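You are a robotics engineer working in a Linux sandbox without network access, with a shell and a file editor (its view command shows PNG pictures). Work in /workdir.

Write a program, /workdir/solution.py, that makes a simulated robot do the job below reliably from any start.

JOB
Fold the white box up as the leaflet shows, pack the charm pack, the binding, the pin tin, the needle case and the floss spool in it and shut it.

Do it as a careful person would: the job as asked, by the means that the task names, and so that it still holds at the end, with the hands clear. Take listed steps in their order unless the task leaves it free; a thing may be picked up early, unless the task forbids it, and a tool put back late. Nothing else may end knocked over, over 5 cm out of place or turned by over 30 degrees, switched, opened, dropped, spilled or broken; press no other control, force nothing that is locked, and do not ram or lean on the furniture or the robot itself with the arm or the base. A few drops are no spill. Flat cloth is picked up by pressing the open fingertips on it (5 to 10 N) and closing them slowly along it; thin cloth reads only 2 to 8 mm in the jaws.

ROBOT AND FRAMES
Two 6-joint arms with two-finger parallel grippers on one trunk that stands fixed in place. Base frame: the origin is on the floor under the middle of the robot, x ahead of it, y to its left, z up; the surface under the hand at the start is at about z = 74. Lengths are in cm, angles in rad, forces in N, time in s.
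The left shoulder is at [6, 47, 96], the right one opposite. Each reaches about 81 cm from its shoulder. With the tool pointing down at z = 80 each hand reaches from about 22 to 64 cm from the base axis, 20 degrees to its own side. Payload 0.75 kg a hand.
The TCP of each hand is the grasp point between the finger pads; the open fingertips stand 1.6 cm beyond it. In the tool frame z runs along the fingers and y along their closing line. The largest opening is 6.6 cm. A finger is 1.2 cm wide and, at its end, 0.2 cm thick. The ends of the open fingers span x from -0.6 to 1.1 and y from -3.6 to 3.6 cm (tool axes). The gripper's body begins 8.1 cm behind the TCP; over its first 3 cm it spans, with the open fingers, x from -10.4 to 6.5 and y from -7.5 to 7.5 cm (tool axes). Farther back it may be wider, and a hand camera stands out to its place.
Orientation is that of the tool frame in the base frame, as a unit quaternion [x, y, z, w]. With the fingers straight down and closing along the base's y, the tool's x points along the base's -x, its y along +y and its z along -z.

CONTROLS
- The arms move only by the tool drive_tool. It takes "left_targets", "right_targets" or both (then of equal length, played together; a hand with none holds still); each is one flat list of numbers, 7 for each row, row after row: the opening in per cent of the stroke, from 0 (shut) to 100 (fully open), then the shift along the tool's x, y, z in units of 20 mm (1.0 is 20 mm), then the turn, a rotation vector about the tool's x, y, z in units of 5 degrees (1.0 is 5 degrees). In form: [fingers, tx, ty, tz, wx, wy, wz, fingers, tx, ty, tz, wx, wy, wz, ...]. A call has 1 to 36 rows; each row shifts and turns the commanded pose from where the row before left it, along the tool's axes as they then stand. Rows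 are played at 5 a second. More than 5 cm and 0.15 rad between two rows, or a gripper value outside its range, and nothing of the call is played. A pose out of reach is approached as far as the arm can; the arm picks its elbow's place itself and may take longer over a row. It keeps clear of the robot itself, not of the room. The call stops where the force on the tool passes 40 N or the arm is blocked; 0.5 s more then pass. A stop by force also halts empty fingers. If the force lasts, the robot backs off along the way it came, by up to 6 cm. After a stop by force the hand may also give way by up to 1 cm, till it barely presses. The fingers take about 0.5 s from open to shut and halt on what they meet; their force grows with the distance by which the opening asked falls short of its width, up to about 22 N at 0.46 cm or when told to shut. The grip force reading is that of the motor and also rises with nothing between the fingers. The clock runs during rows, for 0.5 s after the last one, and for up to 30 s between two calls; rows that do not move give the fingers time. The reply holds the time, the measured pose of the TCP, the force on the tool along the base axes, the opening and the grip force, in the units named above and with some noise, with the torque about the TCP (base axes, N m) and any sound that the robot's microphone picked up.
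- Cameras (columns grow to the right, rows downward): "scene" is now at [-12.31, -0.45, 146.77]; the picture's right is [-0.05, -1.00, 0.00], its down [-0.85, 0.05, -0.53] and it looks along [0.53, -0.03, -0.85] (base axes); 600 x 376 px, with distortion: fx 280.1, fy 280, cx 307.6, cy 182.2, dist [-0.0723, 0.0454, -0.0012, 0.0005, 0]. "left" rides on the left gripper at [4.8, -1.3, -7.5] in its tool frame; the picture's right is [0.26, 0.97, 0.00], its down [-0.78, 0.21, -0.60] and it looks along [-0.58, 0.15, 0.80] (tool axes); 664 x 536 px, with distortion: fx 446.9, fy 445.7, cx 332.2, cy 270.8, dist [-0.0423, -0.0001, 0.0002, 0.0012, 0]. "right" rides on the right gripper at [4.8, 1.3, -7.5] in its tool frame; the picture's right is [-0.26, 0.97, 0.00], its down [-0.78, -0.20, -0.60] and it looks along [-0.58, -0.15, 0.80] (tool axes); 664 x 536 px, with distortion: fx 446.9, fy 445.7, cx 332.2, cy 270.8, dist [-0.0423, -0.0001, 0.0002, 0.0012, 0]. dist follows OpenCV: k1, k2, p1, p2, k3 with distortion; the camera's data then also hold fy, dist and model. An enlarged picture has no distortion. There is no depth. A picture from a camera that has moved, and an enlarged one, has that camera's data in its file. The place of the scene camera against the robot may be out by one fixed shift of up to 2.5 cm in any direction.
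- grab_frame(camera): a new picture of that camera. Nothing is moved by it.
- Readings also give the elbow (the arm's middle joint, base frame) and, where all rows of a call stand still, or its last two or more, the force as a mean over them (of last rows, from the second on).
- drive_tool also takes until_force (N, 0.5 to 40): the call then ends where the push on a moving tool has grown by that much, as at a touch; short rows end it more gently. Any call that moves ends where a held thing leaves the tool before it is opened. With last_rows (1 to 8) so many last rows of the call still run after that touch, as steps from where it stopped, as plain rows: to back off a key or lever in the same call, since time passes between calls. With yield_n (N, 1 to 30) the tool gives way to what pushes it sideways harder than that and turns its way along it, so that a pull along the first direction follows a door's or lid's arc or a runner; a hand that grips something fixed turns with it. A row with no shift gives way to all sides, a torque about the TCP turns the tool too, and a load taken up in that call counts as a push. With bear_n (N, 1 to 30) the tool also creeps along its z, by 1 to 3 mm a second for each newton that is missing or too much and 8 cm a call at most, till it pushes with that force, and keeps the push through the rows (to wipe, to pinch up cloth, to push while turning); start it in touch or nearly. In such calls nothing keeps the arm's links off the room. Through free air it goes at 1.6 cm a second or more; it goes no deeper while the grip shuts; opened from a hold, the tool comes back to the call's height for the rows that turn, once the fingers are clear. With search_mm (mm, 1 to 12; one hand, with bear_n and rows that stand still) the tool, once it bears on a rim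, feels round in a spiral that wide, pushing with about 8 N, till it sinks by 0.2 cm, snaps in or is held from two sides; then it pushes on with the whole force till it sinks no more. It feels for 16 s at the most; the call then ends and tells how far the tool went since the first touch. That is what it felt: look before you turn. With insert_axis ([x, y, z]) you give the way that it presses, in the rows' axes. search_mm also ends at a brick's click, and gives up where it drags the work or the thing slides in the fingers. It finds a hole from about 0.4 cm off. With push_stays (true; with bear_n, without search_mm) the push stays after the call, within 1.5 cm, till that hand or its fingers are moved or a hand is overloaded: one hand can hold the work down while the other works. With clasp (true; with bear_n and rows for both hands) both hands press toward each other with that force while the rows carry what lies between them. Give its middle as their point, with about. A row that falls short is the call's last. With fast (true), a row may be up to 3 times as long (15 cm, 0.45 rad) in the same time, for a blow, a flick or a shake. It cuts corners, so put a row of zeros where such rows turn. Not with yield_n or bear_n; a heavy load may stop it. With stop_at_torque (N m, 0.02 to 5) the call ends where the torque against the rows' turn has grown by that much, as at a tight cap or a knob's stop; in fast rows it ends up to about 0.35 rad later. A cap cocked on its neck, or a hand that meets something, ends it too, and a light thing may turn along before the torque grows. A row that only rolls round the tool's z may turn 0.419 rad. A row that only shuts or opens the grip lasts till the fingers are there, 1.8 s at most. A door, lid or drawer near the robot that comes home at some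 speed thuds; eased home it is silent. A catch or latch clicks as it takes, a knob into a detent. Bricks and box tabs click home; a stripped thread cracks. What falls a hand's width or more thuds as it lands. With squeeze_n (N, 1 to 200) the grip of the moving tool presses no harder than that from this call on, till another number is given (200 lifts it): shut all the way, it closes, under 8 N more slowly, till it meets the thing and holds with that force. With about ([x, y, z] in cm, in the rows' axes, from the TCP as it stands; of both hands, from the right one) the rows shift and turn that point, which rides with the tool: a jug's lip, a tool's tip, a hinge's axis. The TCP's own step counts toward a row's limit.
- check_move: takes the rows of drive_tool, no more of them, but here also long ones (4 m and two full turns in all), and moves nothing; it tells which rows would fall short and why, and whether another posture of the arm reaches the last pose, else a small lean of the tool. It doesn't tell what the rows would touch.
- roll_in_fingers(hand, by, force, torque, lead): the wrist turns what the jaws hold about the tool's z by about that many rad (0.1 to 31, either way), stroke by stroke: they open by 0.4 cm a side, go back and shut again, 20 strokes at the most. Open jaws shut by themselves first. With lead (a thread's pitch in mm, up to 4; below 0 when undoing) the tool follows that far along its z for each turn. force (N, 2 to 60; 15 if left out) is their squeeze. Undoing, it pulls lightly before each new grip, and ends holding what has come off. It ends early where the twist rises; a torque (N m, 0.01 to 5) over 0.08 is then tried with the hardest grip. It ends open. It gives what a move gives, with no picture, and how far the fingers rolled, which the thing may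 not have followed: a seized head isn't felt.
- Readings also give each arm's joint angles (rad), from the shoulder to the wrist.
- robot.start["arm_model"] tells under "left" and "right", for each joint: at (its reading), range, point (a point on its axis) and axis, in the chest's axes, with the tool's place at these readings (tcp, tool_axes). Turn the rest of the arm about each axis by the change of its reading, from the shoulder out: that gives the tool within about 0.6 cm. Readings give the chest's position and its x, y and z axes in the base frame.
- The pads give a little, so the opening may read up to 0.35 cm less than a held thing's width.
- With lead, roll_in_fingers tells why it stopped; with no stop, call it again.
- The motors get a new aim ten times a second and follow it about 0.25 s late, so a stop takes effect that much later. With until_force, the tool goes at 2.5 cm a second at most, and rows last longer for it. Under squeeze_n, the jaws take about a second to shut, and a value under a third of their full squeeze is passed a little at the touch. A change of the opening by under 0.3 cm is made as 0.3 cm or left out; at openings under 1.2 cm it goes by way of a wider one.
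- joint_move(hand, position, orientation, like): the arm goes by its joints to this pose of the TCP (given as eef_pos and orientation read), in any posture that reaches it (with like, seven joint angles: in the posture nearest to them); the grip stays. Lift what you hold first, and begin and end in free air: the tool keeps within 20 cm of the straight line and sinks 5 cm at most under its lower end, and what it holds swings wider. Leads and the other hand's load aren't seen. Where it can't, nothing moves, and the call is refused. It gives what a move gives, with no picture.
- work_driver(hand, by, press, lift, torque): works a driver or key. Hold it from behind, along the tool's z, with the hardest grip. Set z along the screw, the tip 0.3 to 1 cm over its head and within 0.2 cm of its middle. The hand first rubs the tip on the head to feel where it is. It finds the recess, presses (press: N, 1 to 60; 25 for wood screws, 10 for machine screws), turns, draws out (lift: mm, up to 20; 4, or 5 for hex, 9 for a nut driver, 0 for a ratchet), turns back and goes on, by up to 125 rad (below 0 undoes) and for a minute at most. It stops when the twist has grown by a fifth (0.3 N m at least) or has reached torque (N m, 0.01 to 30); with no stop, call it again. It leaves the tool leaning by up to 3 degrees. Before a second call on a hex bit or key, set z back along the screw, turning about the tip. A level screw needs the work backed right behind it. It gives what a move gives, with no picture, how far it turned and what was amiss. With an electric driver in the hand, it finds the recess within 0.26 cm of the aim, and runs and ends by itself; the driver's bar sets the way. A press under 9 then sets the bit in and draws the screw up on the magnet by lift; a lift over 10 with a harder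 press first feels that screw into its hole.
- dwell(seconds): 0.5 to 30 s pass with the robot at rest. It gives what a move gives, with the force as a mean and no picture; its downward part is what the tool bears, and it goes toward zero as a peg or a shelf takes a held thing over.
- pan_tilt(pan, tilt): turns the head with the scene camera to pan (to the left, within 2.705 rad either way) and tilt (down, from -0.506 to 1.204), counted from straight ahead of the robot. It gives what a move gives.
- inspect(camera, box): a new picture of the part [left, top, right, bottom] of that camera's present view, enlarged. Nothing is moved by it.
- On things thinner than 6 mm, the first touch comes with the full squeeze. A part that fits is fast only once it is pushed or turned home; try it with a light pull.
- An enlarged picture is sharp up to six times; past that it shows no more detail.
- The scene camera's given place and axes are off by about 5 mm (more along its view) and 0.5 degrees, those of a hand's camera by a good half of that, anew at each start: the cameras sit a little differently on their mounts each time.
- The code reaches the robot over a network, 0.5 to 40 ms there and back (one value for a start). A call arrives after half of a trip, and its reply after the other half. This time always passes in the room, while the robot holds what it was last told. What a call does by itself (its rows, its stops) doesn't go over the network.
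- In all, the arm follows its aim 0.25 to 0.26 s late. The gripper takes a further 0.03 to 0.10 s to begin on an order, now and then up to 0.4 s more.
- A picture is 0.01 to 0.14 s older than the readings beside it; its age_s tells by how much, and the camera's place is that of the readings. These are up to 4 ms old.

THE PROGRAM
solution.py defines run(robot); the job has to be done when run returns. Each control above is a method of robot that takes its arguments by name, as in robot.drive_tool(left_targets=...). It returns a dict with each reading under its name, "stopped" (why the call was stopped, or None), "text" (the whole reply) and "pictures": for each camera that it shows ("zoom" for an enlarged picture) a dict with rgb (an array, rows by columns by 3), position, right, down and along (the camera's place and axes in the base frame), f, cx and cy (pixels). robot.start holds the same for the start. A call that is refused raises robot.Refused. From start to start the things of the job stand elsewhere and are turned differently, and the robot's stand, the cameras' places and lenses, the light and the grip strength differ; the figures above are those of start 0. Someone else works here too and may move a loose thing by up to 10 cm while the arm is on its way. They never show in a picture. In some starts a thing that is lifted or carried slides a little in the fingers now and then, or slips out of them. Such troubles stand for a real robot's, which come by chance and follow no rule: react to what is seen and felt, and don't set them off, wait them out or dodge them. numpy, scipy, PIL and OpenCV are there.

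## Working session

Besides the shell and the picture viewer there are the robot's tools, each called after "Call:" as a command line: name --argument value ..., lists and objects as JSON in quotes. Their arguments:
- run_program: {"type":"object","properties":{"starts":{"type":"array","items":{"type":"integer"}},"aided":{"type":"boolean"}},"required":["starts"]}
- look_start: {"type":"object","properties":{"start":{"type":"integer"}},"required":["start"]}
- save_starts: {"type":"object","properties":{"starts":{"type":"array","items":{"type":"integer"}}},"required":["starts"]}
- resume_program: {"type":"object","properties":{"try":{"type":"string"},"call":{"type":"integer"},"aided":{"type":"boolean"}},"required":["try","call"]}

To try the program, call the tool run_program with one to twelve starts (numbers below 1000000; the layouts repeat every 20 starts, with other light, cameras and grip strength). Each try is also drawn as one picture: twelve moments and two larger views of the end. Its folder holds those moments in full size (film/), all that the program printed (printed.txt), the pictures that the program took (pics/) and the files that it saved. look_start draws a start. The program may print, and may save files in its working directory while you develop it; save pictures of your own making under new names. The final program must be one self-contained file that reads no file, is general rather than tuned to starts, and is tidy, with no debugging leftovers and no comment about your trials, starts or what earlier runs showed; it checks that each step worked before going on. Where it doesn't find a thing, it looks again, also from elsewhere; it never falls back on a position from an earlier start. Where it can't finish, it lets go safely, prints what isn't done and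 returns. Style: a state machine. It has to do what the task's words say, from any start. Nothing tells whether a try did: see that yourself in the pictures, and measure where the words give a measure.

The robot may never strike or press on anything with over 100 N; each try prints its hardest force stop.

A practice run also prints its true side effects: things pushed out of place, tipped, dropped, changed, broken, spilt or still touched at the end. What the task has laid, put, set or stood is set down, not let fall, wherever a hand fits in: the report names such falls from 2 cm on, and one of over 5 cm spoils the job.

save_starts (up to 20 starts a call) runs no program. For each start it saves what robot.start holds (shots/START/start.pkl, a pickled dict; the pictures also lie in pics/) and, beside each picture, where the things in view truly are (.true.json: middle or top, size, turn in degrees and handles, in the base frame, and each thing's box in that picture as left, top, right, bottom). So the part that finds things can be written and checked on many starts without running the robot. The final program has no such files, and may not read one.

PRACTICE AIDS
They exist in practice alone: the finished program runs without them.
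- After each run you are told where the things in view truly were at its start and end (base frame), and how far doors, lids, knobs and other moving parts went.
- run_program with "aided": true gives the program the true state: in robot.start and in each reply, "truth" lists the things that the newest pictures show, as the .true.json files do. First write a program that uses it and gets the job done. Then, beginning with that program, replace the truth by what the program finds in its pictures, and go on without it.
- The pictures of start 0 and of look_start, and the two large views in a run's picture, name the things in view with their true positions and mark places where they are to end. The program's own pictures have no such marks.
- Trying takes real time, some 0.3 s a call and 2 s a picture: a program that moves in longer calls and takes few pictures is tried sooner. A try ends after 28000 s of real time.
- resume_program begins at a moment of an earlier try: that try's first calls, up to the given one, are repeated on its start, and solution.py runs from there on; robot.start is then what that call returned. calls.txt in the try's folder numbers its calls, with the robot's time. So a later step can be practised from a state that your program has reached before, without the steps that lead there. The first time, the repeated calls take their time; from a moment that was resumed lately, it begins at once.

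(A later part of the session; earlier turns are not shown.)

View /workdir/v/a.png

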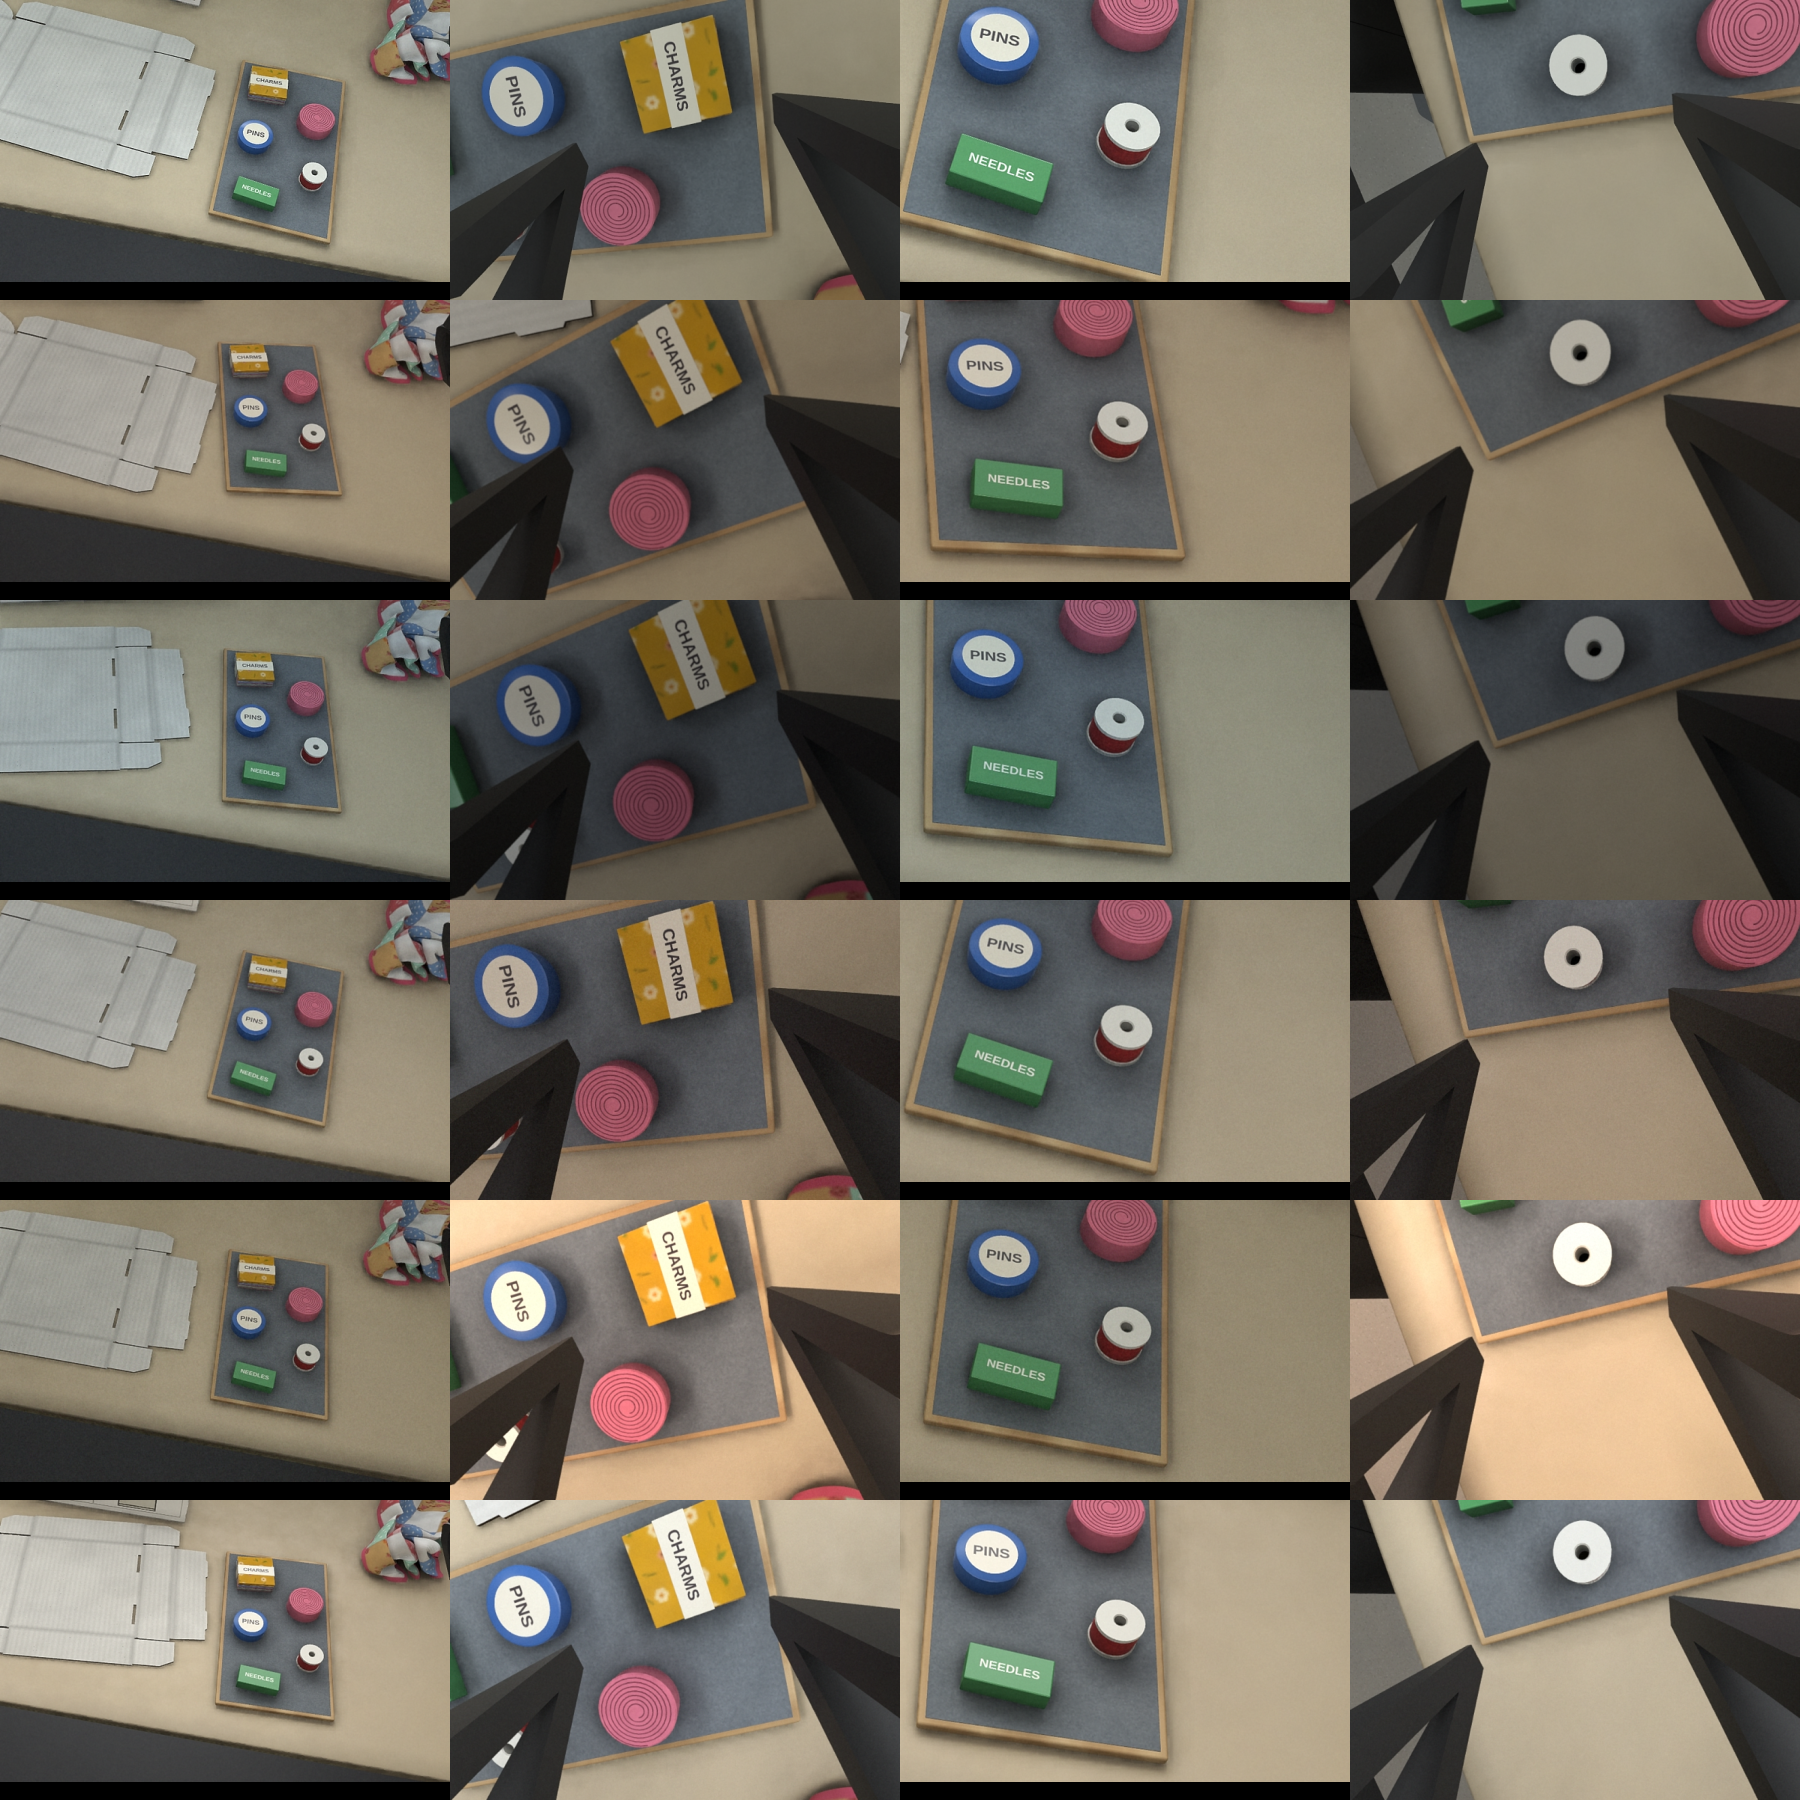

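```bash
cd /workdir && ls && wc -l src/*.py && cat build.py && cat dev.py
```

```text
__pycache__
build.py
design.py
dev.py
devvis.py
fake.py
fits4.pkl
flat.py
fold.py
geo.py
job.py
kin.py
last.sh
lib.py
lib2.py
lib3.py
mont.py
pics
replay.py
runs
sag.py
short.py
shots
show.py
solution.py
src
src_072
start0
t.py
t2.py
t3.py
t4.py
t_fr.py
t_fr2.py
trk.pkl
trk.py
trk2.py
v
vis.py
  176 src/a_base.py
  188 src/b_sight.py
  210 src/c_arm.py
  134 src/d_rig.py
  293 src/e_fold.py
  124 src/f_lid.py
  173 src/h_job.py
 1298 total
import glob
open('/workdir/job.py','w').write(''.join(open(f).read() for f in sorted(glob.glob('/workdir/src/[a-z]_*.py'))))
"""Dev wrapper: logs calls and truth to log.txt, pickles the job at each state for resume."""
import sys, pickle, time, traceback, numpy as np
import job as J
np.set_printoptions(precision=2, suppress=True, linewidth=200)
NAMES={'left side':'left side','right side':'right side','front wall':'front','wall top':'top','inner wall':'inner','back wall':'back','lid':'lid','lid flap':'tuck','left lid wing':'left wing','right lid wing':'right wing',**{e:e for e in ('left front ear','right front ear','left back ear','right back ear')}}
SH={'left side':'Ls','right side':'Rs','front':'Fw','top':'Wt','inner':'Iw','back':'Bw','lid':'Lid','tuck':'Tk','left wing':'LW','right wing':'RW','left front ear':'LF','right front ear':'RF','left back ear':'LB','right back ear':'RB'}
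class D: n=0; T={}; ang={}; old={}; oldp=np.zeros(3); f=None; pics=0; looks=[]
def log(*a):
    if D.f is None: D.f=open('log.txt','w')
    print(*a,file=D.f,flush=True)
def true_place():
    if 'white box' not in D.T: return np.zeros(3)
    t=D.T['white box']; yaw=t['yaw']; ys=[]
    for a,b,k in (('left side','right side',0),('front wall','back wall',90)):
        if 'white box '+a in D.fresh and 'white box '+b in D.fresh:
            d=np.array(D.T['white box '+b]['pivot'])-D.T['white box '+a]['pivot']
            ys.append((np.degrees(np.arctan2(d[1],d[0]))-k+180)%360-180)
    if ys and abs(np.mean(ys)-yaw)<1.5: yaw=np.mean(ys)
    return np.r_[t['centre'][:2],yaw]
def take(r):
    if r.get('truth'): D.fresh={t['name'] for t in r['truth']}
    for t in r.get('truth') or []:
        D.T[t['name']]=t
        if t['name'][10:] in NAMES: D.ang[NAMES[t['name'][10:]]]=t['now']
    if r.get('truth'): back_angle()
def back_angle():
    if 'white box lid' in D.fresh and 'white box' in D.T and not D.T['white box'].get('tilt',0)>2:
        p=true_place(); d=J.Box(p).inside(np.array(D.T['white box lid']['pivot']))
        if 'white box back wall' not in D.fresh: D.ang['back']=np.degrees(np.arctan2(d[2]-0.15,d[1]-9.66))
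def changes():
    out=''; p=true_place()
    if np.abs((p-D.oldp)/[1,1,4]).max()>0.15: out+=f'box{p.round(1)} '; D.oldp=p
    if D.T.get('white box',{}).get('tilt'): out+=f"tilt{D.T['white box']['tilt']} "
    for k,v in D.ang.items():
        if abs(v-D.old.get(k,0))>0.9: out+=f'{SH[k]}={v:.0f} '; D.old[k]=v
    return out
call0=J.Rig.call
def call(self,control,**kw):
    r=call0(self,control,**kw); D.n+=1; take(r); D.pics+=control=='inspect'
    f=sys._getframe(1); hand=None
    while f.f_code.co_name in ('go','fly','settle','visit','wait','park','zoom','<listcomp>','drive'):
        if isinstance(f.f_locals.get('self'),J.Hand): hand=f.f_locals['self']
        f=f.f_back
    s=f'[{D.n}] {f.f_code.co_name}:{f.f_lineno}'
    for h in (self.left,self.right):
        if h.name+'_targets' in kw:
            p,R=h.pose(); g=self.box.inside(h.goal[0])
            s+=f" {h.name[0]} p={p.round(1)} e={(p-g).round(1)} F={h.force.round().astype(int)} w={h.width} g={float(h.read('finger_force')):.0f}"
    if control!='drive_tool': s+=' '+control
    if r.get('stopped'): s+=' STOP '+r['stopped'][8:90]
    s+=''.join(' '+l for l in r['text'].split('\n') if l.startswith('heard'))
    log(s,'|',changes())
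    return r
J.Rig.call=call
J.Rig.note=lambda self,t:log('   #',t)
look0=J.Rig.look
def look(self,*a,**kw):
    t=time.process_time(); before=self.box; r=look0(self,*a,**kw); b=self.box; e=b.place-true_place()
    log(f'   LOOK {time.process_time()-t:.1f}s place={b.place.round(1)} err={e.round(2)}',' '.join(f'{SH[k]}={b.angle[k]:.0f}({b.angle[k]-D.ang.get(k,0):+.0f})' for k in sorted(self.worked)))
    D.looks.append(dict(n=D.n,zooms=D.pics,before=(before.place,before.angle),args=a,place=true_place(),ang=dict(D.ang),err=self.scene_error,worked=set(self.worked),seen=(b.place,b.angle)))
    pickle.dump(D.looks,open('looks.pkl','wb'))
    return r
J.Rig.look=look
solve0=J.Arm.solve
def solve(self,p,R,q):
    q,e=solve0(self,p,R,q)
    if (e>0.15 or abs(q[5])>3.05) and sys._getframe(1).f_code.co_name=='rows' and D.miss!=D.n: D.miss=D.n; log('   IK miss',p.round(1),round(e,2),q.round(2))
    return q,e
J.Arm.solve=solve; D.miss=-1; D.fresh=set()
def key(r): return np.r_[r['t']/300,r['left_joint angles'],r['right_joint angles']]
def find_state(r):
    import glob
    best=min(((np.abs(row[1:]-key(r)).max(),-int(f.split('/')[3][:3]),f.split('/')[3],int(row[0])) for f in glob.glob('/workdir/runs/*/states.txt') for row in np.loadtxt(f,ndmin=2)))
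    print('resumed',best); return best[2:]
def save(job,state):
    rig=job.rig; robot,last=rig.robot,rig.last; rig.robot=None; rig.last={k:v for k,v in last.items() if k!='pictures'}
    rig.scene.maps={}; keep=rig.scene.rgb,rig.scene.fall,rig.scene.hidden; rig.scene.rgb=rig.scene.fall=rig.scene.hidden=None
    print(D.n,*key(last),file=open('states.txt','a'))
    pickle.dump((job,state,D.T,D.ang),open(f'state_{D.n:04d}.pkl','wb')); rig.robot,rig.last=robot,last
    rig.scene.rgb,rig.scene.fall,rig.scene.hidden=keep
def run(robot,resume=None,until=None,first=None,script=None):
    take(robot.start)
    if resume is None and robot.start['t']>1: resume=find_state(robot.start)
    if resume:
        job,name,D.T,D.ang=pickle.load(open(f'/workdir/runs/{resume[0]}/state_{resume[1]:04d}.pkl','rb')); D.n=resume[1]; D.fresh=set(); take(robot.start)
        job.rig.robot=robot; fresh=J.Job.__new__(J.Job); name=first or name
    else: job=J.Job(robot); name='find_blank'
    try:
        if script: return script(job)
        while name and name!=until:
            log(f'== {name} @{D.n}'); s=getattr(job,name)(); name=s and s.__name__
            save(job,name)
        log('== END',name,D.n)
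    except Exception as e:
        log(traceback.format_exc()); print('FAILED',repr(e))
    print(name,D.n,true_place().round(1),' '.join(f'{SH[k]}={v:.0f}' for k,v in D.ang.items() if abs(v)>1))
```

```bash
cd /workdir && cat src/a_base.py src/b_sight.py
```

```text
"""Folds the white mailer box, packs the quilting kit into it and shuts the lid.

Lengths are in cm, forces in N and angles in degrees (joint angles in rad). Moves are planned in the
box frame: its origin lies on the table under the middle of the floor panel, U points to the right
side wall, V to the lid. Hand poses are those of the point between the fingertips.
"""
from collections import namedtuple

import cv2
import numpy as np
from scipy.ndimage import map_coordinates
from scipy.optimize import least_squares
from scipy.spatial.transform import Rotation

TABLE = 74.0
U, V, UP = np.eye(3)


class Trouble(Exception):
    """A step could not be done."""


def cosd(angle):
    return np.cos(np.radians(angle))


def sind(angle):
    return np.sin(np.radians(angle))


def vec(*parts):
    return np.array(parts, float)


def unit(a):
    return a / np.maximum(np.linalg.norm(a, axis=-1, keepdims=True), 1e-9)


def spin(rotvec):
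    """Rotation matrix of a rotation vector in rad."""
    return cv2.Rodrigues(np.asarray(rotvec, float))[0]


def turn(axis, angle):
    return spin(np.radians(angle) * axis)


def rotvec(matrix):
    return Rotation.from_matrix(matrix).as_rotvec()


def steps(first, last, size):
    """Values after 'first' up to 'last', at most 'size' apart."""
    return np.linspace(first, last, int(np.ceil(abs(last - first) / size - 1e-9) or 1) + 1)[1:]


# ---------------------------------------------------------------- the box

HALF_CARD = 0.15
Panel = namedtuple('Panel', 'parent hinge out corners cut')


def blank():
    """The panels of the flat blank. 'cut' tells which sides of the outline are cut and not creased."""
    def both_halves(half):
        return half + [(-u, v) for u, v in reversed(half)]

    table = {
        'floor': (None, 0, V, both_halves([(9.15, -9.66), (9.15, 9.66)]), '0000'),
        'front': ('floor', 9.66, -V, both_halves([(9.25, -14.45), (9.25, -9.66)]), '1010'),
        'top': ('front', 14.45, -V, both_halves([(8.9, -15.12), (8.9, -14.45)]), '1010'),
        'inner': ('top', 15.12, -V, both_halves([(8.55, -19.6), (8.86, -15.12)]), '1011'),
        'back': ('floor', 9.66, V, both_halves([(9.15, 9.66), (9.15, 14.46)]), '1010'),
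        'lid': ('back', 14.46, V, both_halves([(8.58, 14.46), (8.58, 32.6)]), '0000'),
        'tuck': ('lid', 32.6, V, both_halves([(8.15, 32.6), (7.0, 36.5)]), '1110'),
    }
    for side, s in (('left', -1), ('right', 1)):
        for name, parent, hinge, out, corners, cut in (
                ('side', 'floor', 9.15, s * U, [(9.15, -9.3), (13.95, -9.3), (13.95, 9.3), (9.15, 9.3)], '0100'),
                ('front ear', side + ' side', 9.3, -V,
                 [(9.45, -9.3), (9.45, -15.2), (12.7, -15.2), (13.75, -13.2), (13.75, -9.3)], '11110'),
                ('back ear', side + ' side', 9.3, V,
                 [(9.45, 9.3), (13.75, 9.3), (13.75, 12.85), (12.7, 14.78), (9.45, 14.78)], '01111'),
                ('wing', 'lid', 8.58, s * U,
                 [(8.58, 15.05), (10.1, 15.7), (11.2, 16.85), (12.65, 19.2), (12.65, 30.35), (8.58, 31.97)], '111110')):
            table[f'{side} {name}'] = (parent, hinge, out, [(s * u, v) for u, v in corners], cut)
    for s in (-1, 1):
        table[f'tab {s}'] = ('inner', 19.6, -V, [(s * u, v) for u, v in (
            (3.2, -19.6), (3.35, -19.88), (6.55, -19.88), (6.7, -19.6))], '1110')
    return {name: Panel(parent, hinge * out + HALF_CARD * UP, out, np.array(corners, float), cut)
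            for name, (parent, hinge, out, corners, cut) in table.items()}


PANELS = blank()
CREASES = [name for name, panel in PANELS.items() if panel.parent and not name.startswith('tab')]


def outlines():
    """Points along all panel outlines, and the half planes that bound each panel."""
    points, bounds = [], np.zeros((len(PANELS), 6, 3))
    for k, panel in enumerate(PANELS.values()):
        for i, (a, b) in enumerate(zip(panel.corners, np.roll(panel.corners, -1, 0))):
            length, along = np.linalg.norm(b - a), unit(b - a)
            out = vec(along[1], -along[0])
            out *= np.sign(out @ (a - panel.corners.mean(0)))
            bounds[k, i] = *out, -out @ a
            if length > 1:
                points += [(*(a + along * s), HALF_CARD, *out, 0, k, panel.cut[i] == '1')
                           for s in np.linspace(0.3, length - 0.3, int(length / 0.5))]
    points = np.array(points)
    return points[:, :3], points[:, 3:6], points[:, 6].astype(int), points[:, 7] > 0, bounds


RIM, RIM_OUT, RIM_PANEL, RIM_CUT, BOUNDS = outlines()


class Box:
    """The place of the box on the table (x, y, yaw) and the angles of its creases."""

    def __init__(self, place, angles=()):
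        self.place = np.array(place, float)
        self.angle = {**dict.fromkeys(CREASES, 0.0), **dict(angles)}

    @property
    def origin(self):
        return vec(*self.place[:2], TABLE)

    @property
    def axes(self):
        return turn(UP, self.place[2])

    def outside(self, p):
        return self.origin + np.asarray(p, float) @ self.axes.T

    def inside(self, p):
        return (p - self.origin) @ self.axes

    def frames(self):
        """Turn and shift that take each panel from the flat blank to the base frame."""
        done = {None: (self.axes, self.origin)}
        for name, panel in PANELS.items():
            R, t = done[panel.parent]
            fold = turn(vec(panel.out[1], -panel.out[0], 0), self.angle.get(name, 0.0))
            done[name] = R @ fold, t + R @ (panel.hinge - fold @ panel.hinge)
        return (np.array([done[name][i] for name in PANELS]) for i in (0, 1))

    def rim(self):
        R, t = self.frames()
        return np.einsum('nij,nj->ni', R[RIM_PANEL], RIM) + t[RIM_PANEL]

    def rim_seen(self, eye):
        """The rim points that show as an edge from 'eye': index, shift to that edge, and a vector that
        points outward across it and is as long as the edge looks."""
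        R, t = self.frames()
        points = self.rim()
        out, face = np.einsum('nij,nj->ni', R[RIM_PANEL], RIM_OUT), R[RIM_PANEL, :, 2]
        sight, along = unit(points - eye), np.cross(out, face)
        face = -face * np.sign((face * sight).sum(1))[:, None]
        across = unit(np.cross(sight, along))
        across *= np.sign((across * out).sum(1))[:, None]
        shift = HALF_CARD * RIM_CUT[:, None] * face
        start = np.einsum('kj,kji->ki', eye - t, R)[:, None]

        def first_hit(targets):
            ray = (targets - eye) @ R
            reach = (HALF_CARD - start[..., 2]) / (ray[..., 2] + 1e-9)
            hit = start[..., :2] + reach[..., None] * ray[..., :2]
            within = (hit @ BOUNDS[..., :2].transpose(0, 2, 1) + BOUNDS[:, None, :, 2]).max(2) <= 0
            within[RIM_PANEL, np.arange(len(RIM))] = False
            return np.where(within & (reach > 0), reach, np.inf).min(0)

        clear = first_hit(points + shift) > 1 - 0.45 / np.linalg.norm(points - eye, axis=1)
        against_table = np.isinf(first_hit(points + shift + 0.25 * across))
        cut_shows = RIM_CUT & ((out * sight).sum(1) < -0.3)
        index = np.flatnonzero(clear & (against_table | cut_shows))
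        return index, shift[index], (across * np.linalg.norm(np.cross(sight, along), axis=1)[:, None])[index]


# ---------------------------------------------------------------- seeing

class View:
    """A picture, its camera, and the steps from white card to something darker in it."""
    DIRECTIONS = 12

    def __init__(self, picture):
        self.rgb = picture['rgb']
        self.eye = np.array(picture['position'], float)
        self.axes = Rotation.from_matrix(np.array([picture[k] for k in ('right', 'down', 'along')]).T).as_matrix()
        self.focal = vec(picture['f'], picture.get('fy', picture['f']))
        self.centre = vec(picture['cx'], picture['cy'])
        self.distortion = picture.get('dist', np.zeros(5))
        self.size = np.array(self.rgb.shape[1::-1])
        red, _, blue = cv2.split(cv2.GaussianBlur(self.rgb.astype(np.float32), (0, 0), 0.8))
        level = np.percentile(blue, 95)
        dark = cv2.morphologyEx((red < 0.38 * np.percentile(red, 95)).astype(np.uint8), cv2.MORPH_OPEN, np.ones((9, 9)))
        self.hidden = cv2.dilate(dark, np.ones((7, 7))) > 0
        white = np.maximum(cv2.dilate(blue, np.ones((5, 5))), 0.6 * level)
        self.fall = [-cv2.Sobel(blue, cv2.CV_32F, *order) / 8 / white * ~self.hidden for order in ((1, 0), (0, 1))]
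        self.maps = {}

    def project(self, points, camera=None):
        eye, axes = camera or (self.eye, self.axes)
        local = (points - eye) @ axes
        depth = np.maximum(local[..., 2], 0.5 * np.hypot(local[..., 0], local[..., 1]))
        x, y = local[..., 0] / depth, local[..., 1] / depth
        k1, k2, p1, p2, k3 = self.distortion
        r2 = x * x + y * y
        k = 1 + r2 * (k1 + r2 * (k2 + r2 * k3))
        return self.centre + self.focal * np.stack(
            [x * k + 2 * p1 * x * y + p2 * (r2 + 2 * x * x), y * k + p1 * (r2 + 2 * y * y) + 2 * p2 * x * y], -1)

    def edge_normals(self, points, across):
        """Directions in the picture that cross the edges at these points outward."""
        pixels = self.project(points)
        along = unit(self.project(points + 0.05 * unit(np.cross(across, points - self.eye))) - pixels)
        normals = along[:, ::-1] * [1, -1]
        return normals * np.sign(((self.project(points + 0.05 * across) - pixels) * normals).sum(1))[:, None]

    def shows(self, pixels):
        index = np.clip(np.rint(pixels), 0, self.size - 1).astype(int)
        return ((pixels > 3) & (pixels < self.size - 4)).all(-1) & ~self.hidden[index[..., 1], index[..., 0]]

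    @staticmethod
    def strength(along, aside):
        return np.clip((along - 0.02) / 0.035, 0, 1) * (np.abs(aside) < 0.6 * along)

    def support(self, pixels, normals, slack):
        """How well an edge with these normals shows within 'slack' of these pixels, from 0 to 1."""
        if slack not in self.maps:
            gx, gy = self.fall
            size = 2 * slack + 1
            self.maps[slack] = np.array([
                cv2.blur(cv2.dilate(self.strength(gx * cosd(a) + gy * sind(a), gx * sind(a) - gy * cosd(a))
                                    .astype(np.float32), np.ones((size, size))), (size, size))
                for a in np.arange(self.DIRECTIONS) * 360 / self.DIRECTIONS])
        index = np.clip(np.rint(pixels), 0, self.size - 1).astype(int)
        way = np.rint(np.arctan2(normals[..., 1], normals[..., 0]) / (2 * np.pi) * self.DIRECTIONS).astype(int)
        return np.where(self.shows(pixels), self.maps[slack][way % self.DIRECTIONS, index[..., 1], index[..., 0]], 0.2)

    def nearest(self, pixels, normals, radius):
        """The edges nearest to these pixels along their normals, and where one was found."""
        offsets = np.arange(-radius - 1, radius + 1.1, 0.5)
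        line = pixels[:, None] + offsets[:, None] * normals[:, None]
        gx, gy = (map_coordinates(g, [line[..., 1], line[..., 0]], order=1) for g in self.fall)
        along = gx * normals[:, :1] + gy * normals[:, 1:]
        score = self.strength(along, gx * normals[:, 1:] - gy * normals[:, :1])[:, 2:-2]
        before, here, after = along[:, :-4], along[:, 2:-2], along[:, 4:]
        peak = (here >= along[:, 1:-3]) & (here >= along[:, 3:-1])
        best = (score * peak * (1 - 0.6 * np.abs(offsets[2:-2]) / radius)).argmax(1)
        at = np.arange(len(best)), best
        bend = np.minimum(before[at] - 2 * here[at] + after[at], -1e-6)
        offset = offsets[2:-2][best] + np.clip(0.5 * (before[at] - after[at]) / bend, -0.5, 0.5)
        return pixels + offset[:, None] * normals, (score * peak)[at] * self.shows(pixels) > 0.3


def edges_of(box, view):
    """Index, shift, place and picture normal of the rim points that should show in this view."""
    index, shift, across = box.rim_seen(view.eye)
    points = box.rim()[index] + shift
    return index, shift, points, view.edge_normals(points, across)


def agreement(box, view, radius=2):
    """The share of the expected edges that the picture shows, and their number."""
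    _, _, points, normals = edges_of(box, view)
    pixels = view.project(points)
    found = view.nearest(pixels, normals, radius)[1].sum()
    return found / max(view.shows(pixels).sum(), 30), found


def search_place(box, view, reach, swing, step):
    """The box at the place within 'reach' and 'swing' where its edges suit the picture best."""
    _, _, points, normals = edges_of(box, view)
    keep = np.linalg.norm(view.project(points) - view.size / 2, axis=1) < view.size[0]
    points, normals = (a[keep][::1 + keep.sum() // 250] for a in (points, normals))
    if not len(points):
        return box
    middle = points.mean(0)
    slack = int(np.ceil(0.7 * step * view.focal[0] / np.median(np.linalg.norm(points - view.eye, axis=1))))
    turn_step = np.degrees(step / np.sqrt(((points - middle) ** 2).sum(1).mean()))
    grid = steps(-reach - step, reach, step)
    shifts = np.array([(x, y, 0) for x in grid for y in grid])
    best = -1, box
    for yaw in steps(-swing - turn_step, swing, turn_step):
        R = turn(UP, yaw)
        pixels = view.project((middle + (points - middle) @ R.T) + shifts[:, None])
        score = view.support(pixels, normals @ R[:2, :2], slack).mean(1)
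        if score.max() > best[0]:
            origin = middle + R @ (box.origin - middle) + shifts[score.argmax()]
            best = score.max(), Box((*origin[:2], box.place[2] + yaw), box.angle)
    return best[1]


def search_angle(box, view, crease, low, high):
    """The box with that crease at the angle within the limits that suits the picture best."""
    def score(angle):
        trial = Box(box.place, {**box.angle, crease: angle})
        index, shift, across = trial.rim_seen(view.eye)
        points = trial.rim()[index] + shift
        support = view.support(view.project(points), view.edge_normals(points, across), 1)
        return (support - 0.35) @ np.linalg.norm(across, axis=1)

    return Box(box.place, {**box.angle, crease: max(steps(low - 2.5, high, 2.5), key=score)})


def fit_edges(view, model, spread, radii):
    """Gauss-Newton fit to the picture's edges. model(x) gives a function from x to pixels, and their normals."""
    x = np.zeros(len(spread))
    for radius in radii:
        place, normals = model(x)
        pixels = place(x)
        found, good = view.nearest(pixels, normals, radius)
        slope = np.array([((place(x + 0.01 * d) - pixels) * normals).sum(1) / 0.01 for d in np.diag(spread)]).T
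        miss, now, change = ((pixels - found) * normals).sum(1), x / spread, np.zeros(len(x))
        for _ in range(4):
            weight = good / (1 + ((miss + slope @ change) / (0.4 * radius)) ** 2) ** 2 / (0.5 * radius) ** 2
            change = -np.linalg.solve(slope.T @ (slope * weight[:, None]) + np.eye(len(x)),
                                      slope.T @ (weight * miss) + now)
        x = x + change * spread
    return x


def fit_box(box, view, doubt):
    """Refines place and crease angles; 'doubt' holds the spread of the angles that may have changed."""
    def varied(x):
        return Box(box.place + x[:3], {**box.angle, **{c: box.angle[c] + d for c, d in zip(doubt, x[3:])}})

    def model(x):
        index, shift, _, normals = edges_of(varied(x), view)
        return lambda y: view.project(varied(y).rim()[index] + shift), normals

    return varied(fit_edges(view, model, vec(1, 1, 3, *doubt.values()), (6, 4, 3, 2)))


def track(box, view, windows, doubt):
    """Fits a box that lies about right; the creases in 'windows' may be anywhere between their limits."""
    for _ in range(2 if windows else 0):
        box = fit_box(box, view, dict.fromkeys(windows, 30))
        for crease, limits in windows.items():
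            box = search_angle(box, view, crease, *limits)
    return fit_box(box, view, doubt)


def displaced(camera, x):
    return camera[0] + x[:3], spin(x[3:]) @ camera[1]


def fit_camera(box, view, spread, radii):
    """Moves the view's camera to where the box's edges suit its picture."""
    start = view.eye, view.axes

    def model(x):
        view.eye, view.axes = displaced(start, x)
        _, _, points, normals = edges_of(box, view)
        return lambda y: view.project(points, displaced(start, y)), normals

    view.eye, view.axes = displaced(start, fit_edges(view, model, np.repeat(spread, 3), radii))


def align_camera(box, view):
    """Like fit_camera, for a camera that may be centimetres and degrees from where it is thought to be."""
    seen = search_place(box, view, 5.0, 8, 0.6)
    view.eye, view.axes = box.outside(seen.inside(view.eye)), box.axes @ seen.axes.T @ view.axes
    fit_camera(box, view, (1.5, 0.06), (24, 16, 10, 6, 4, 3))
```

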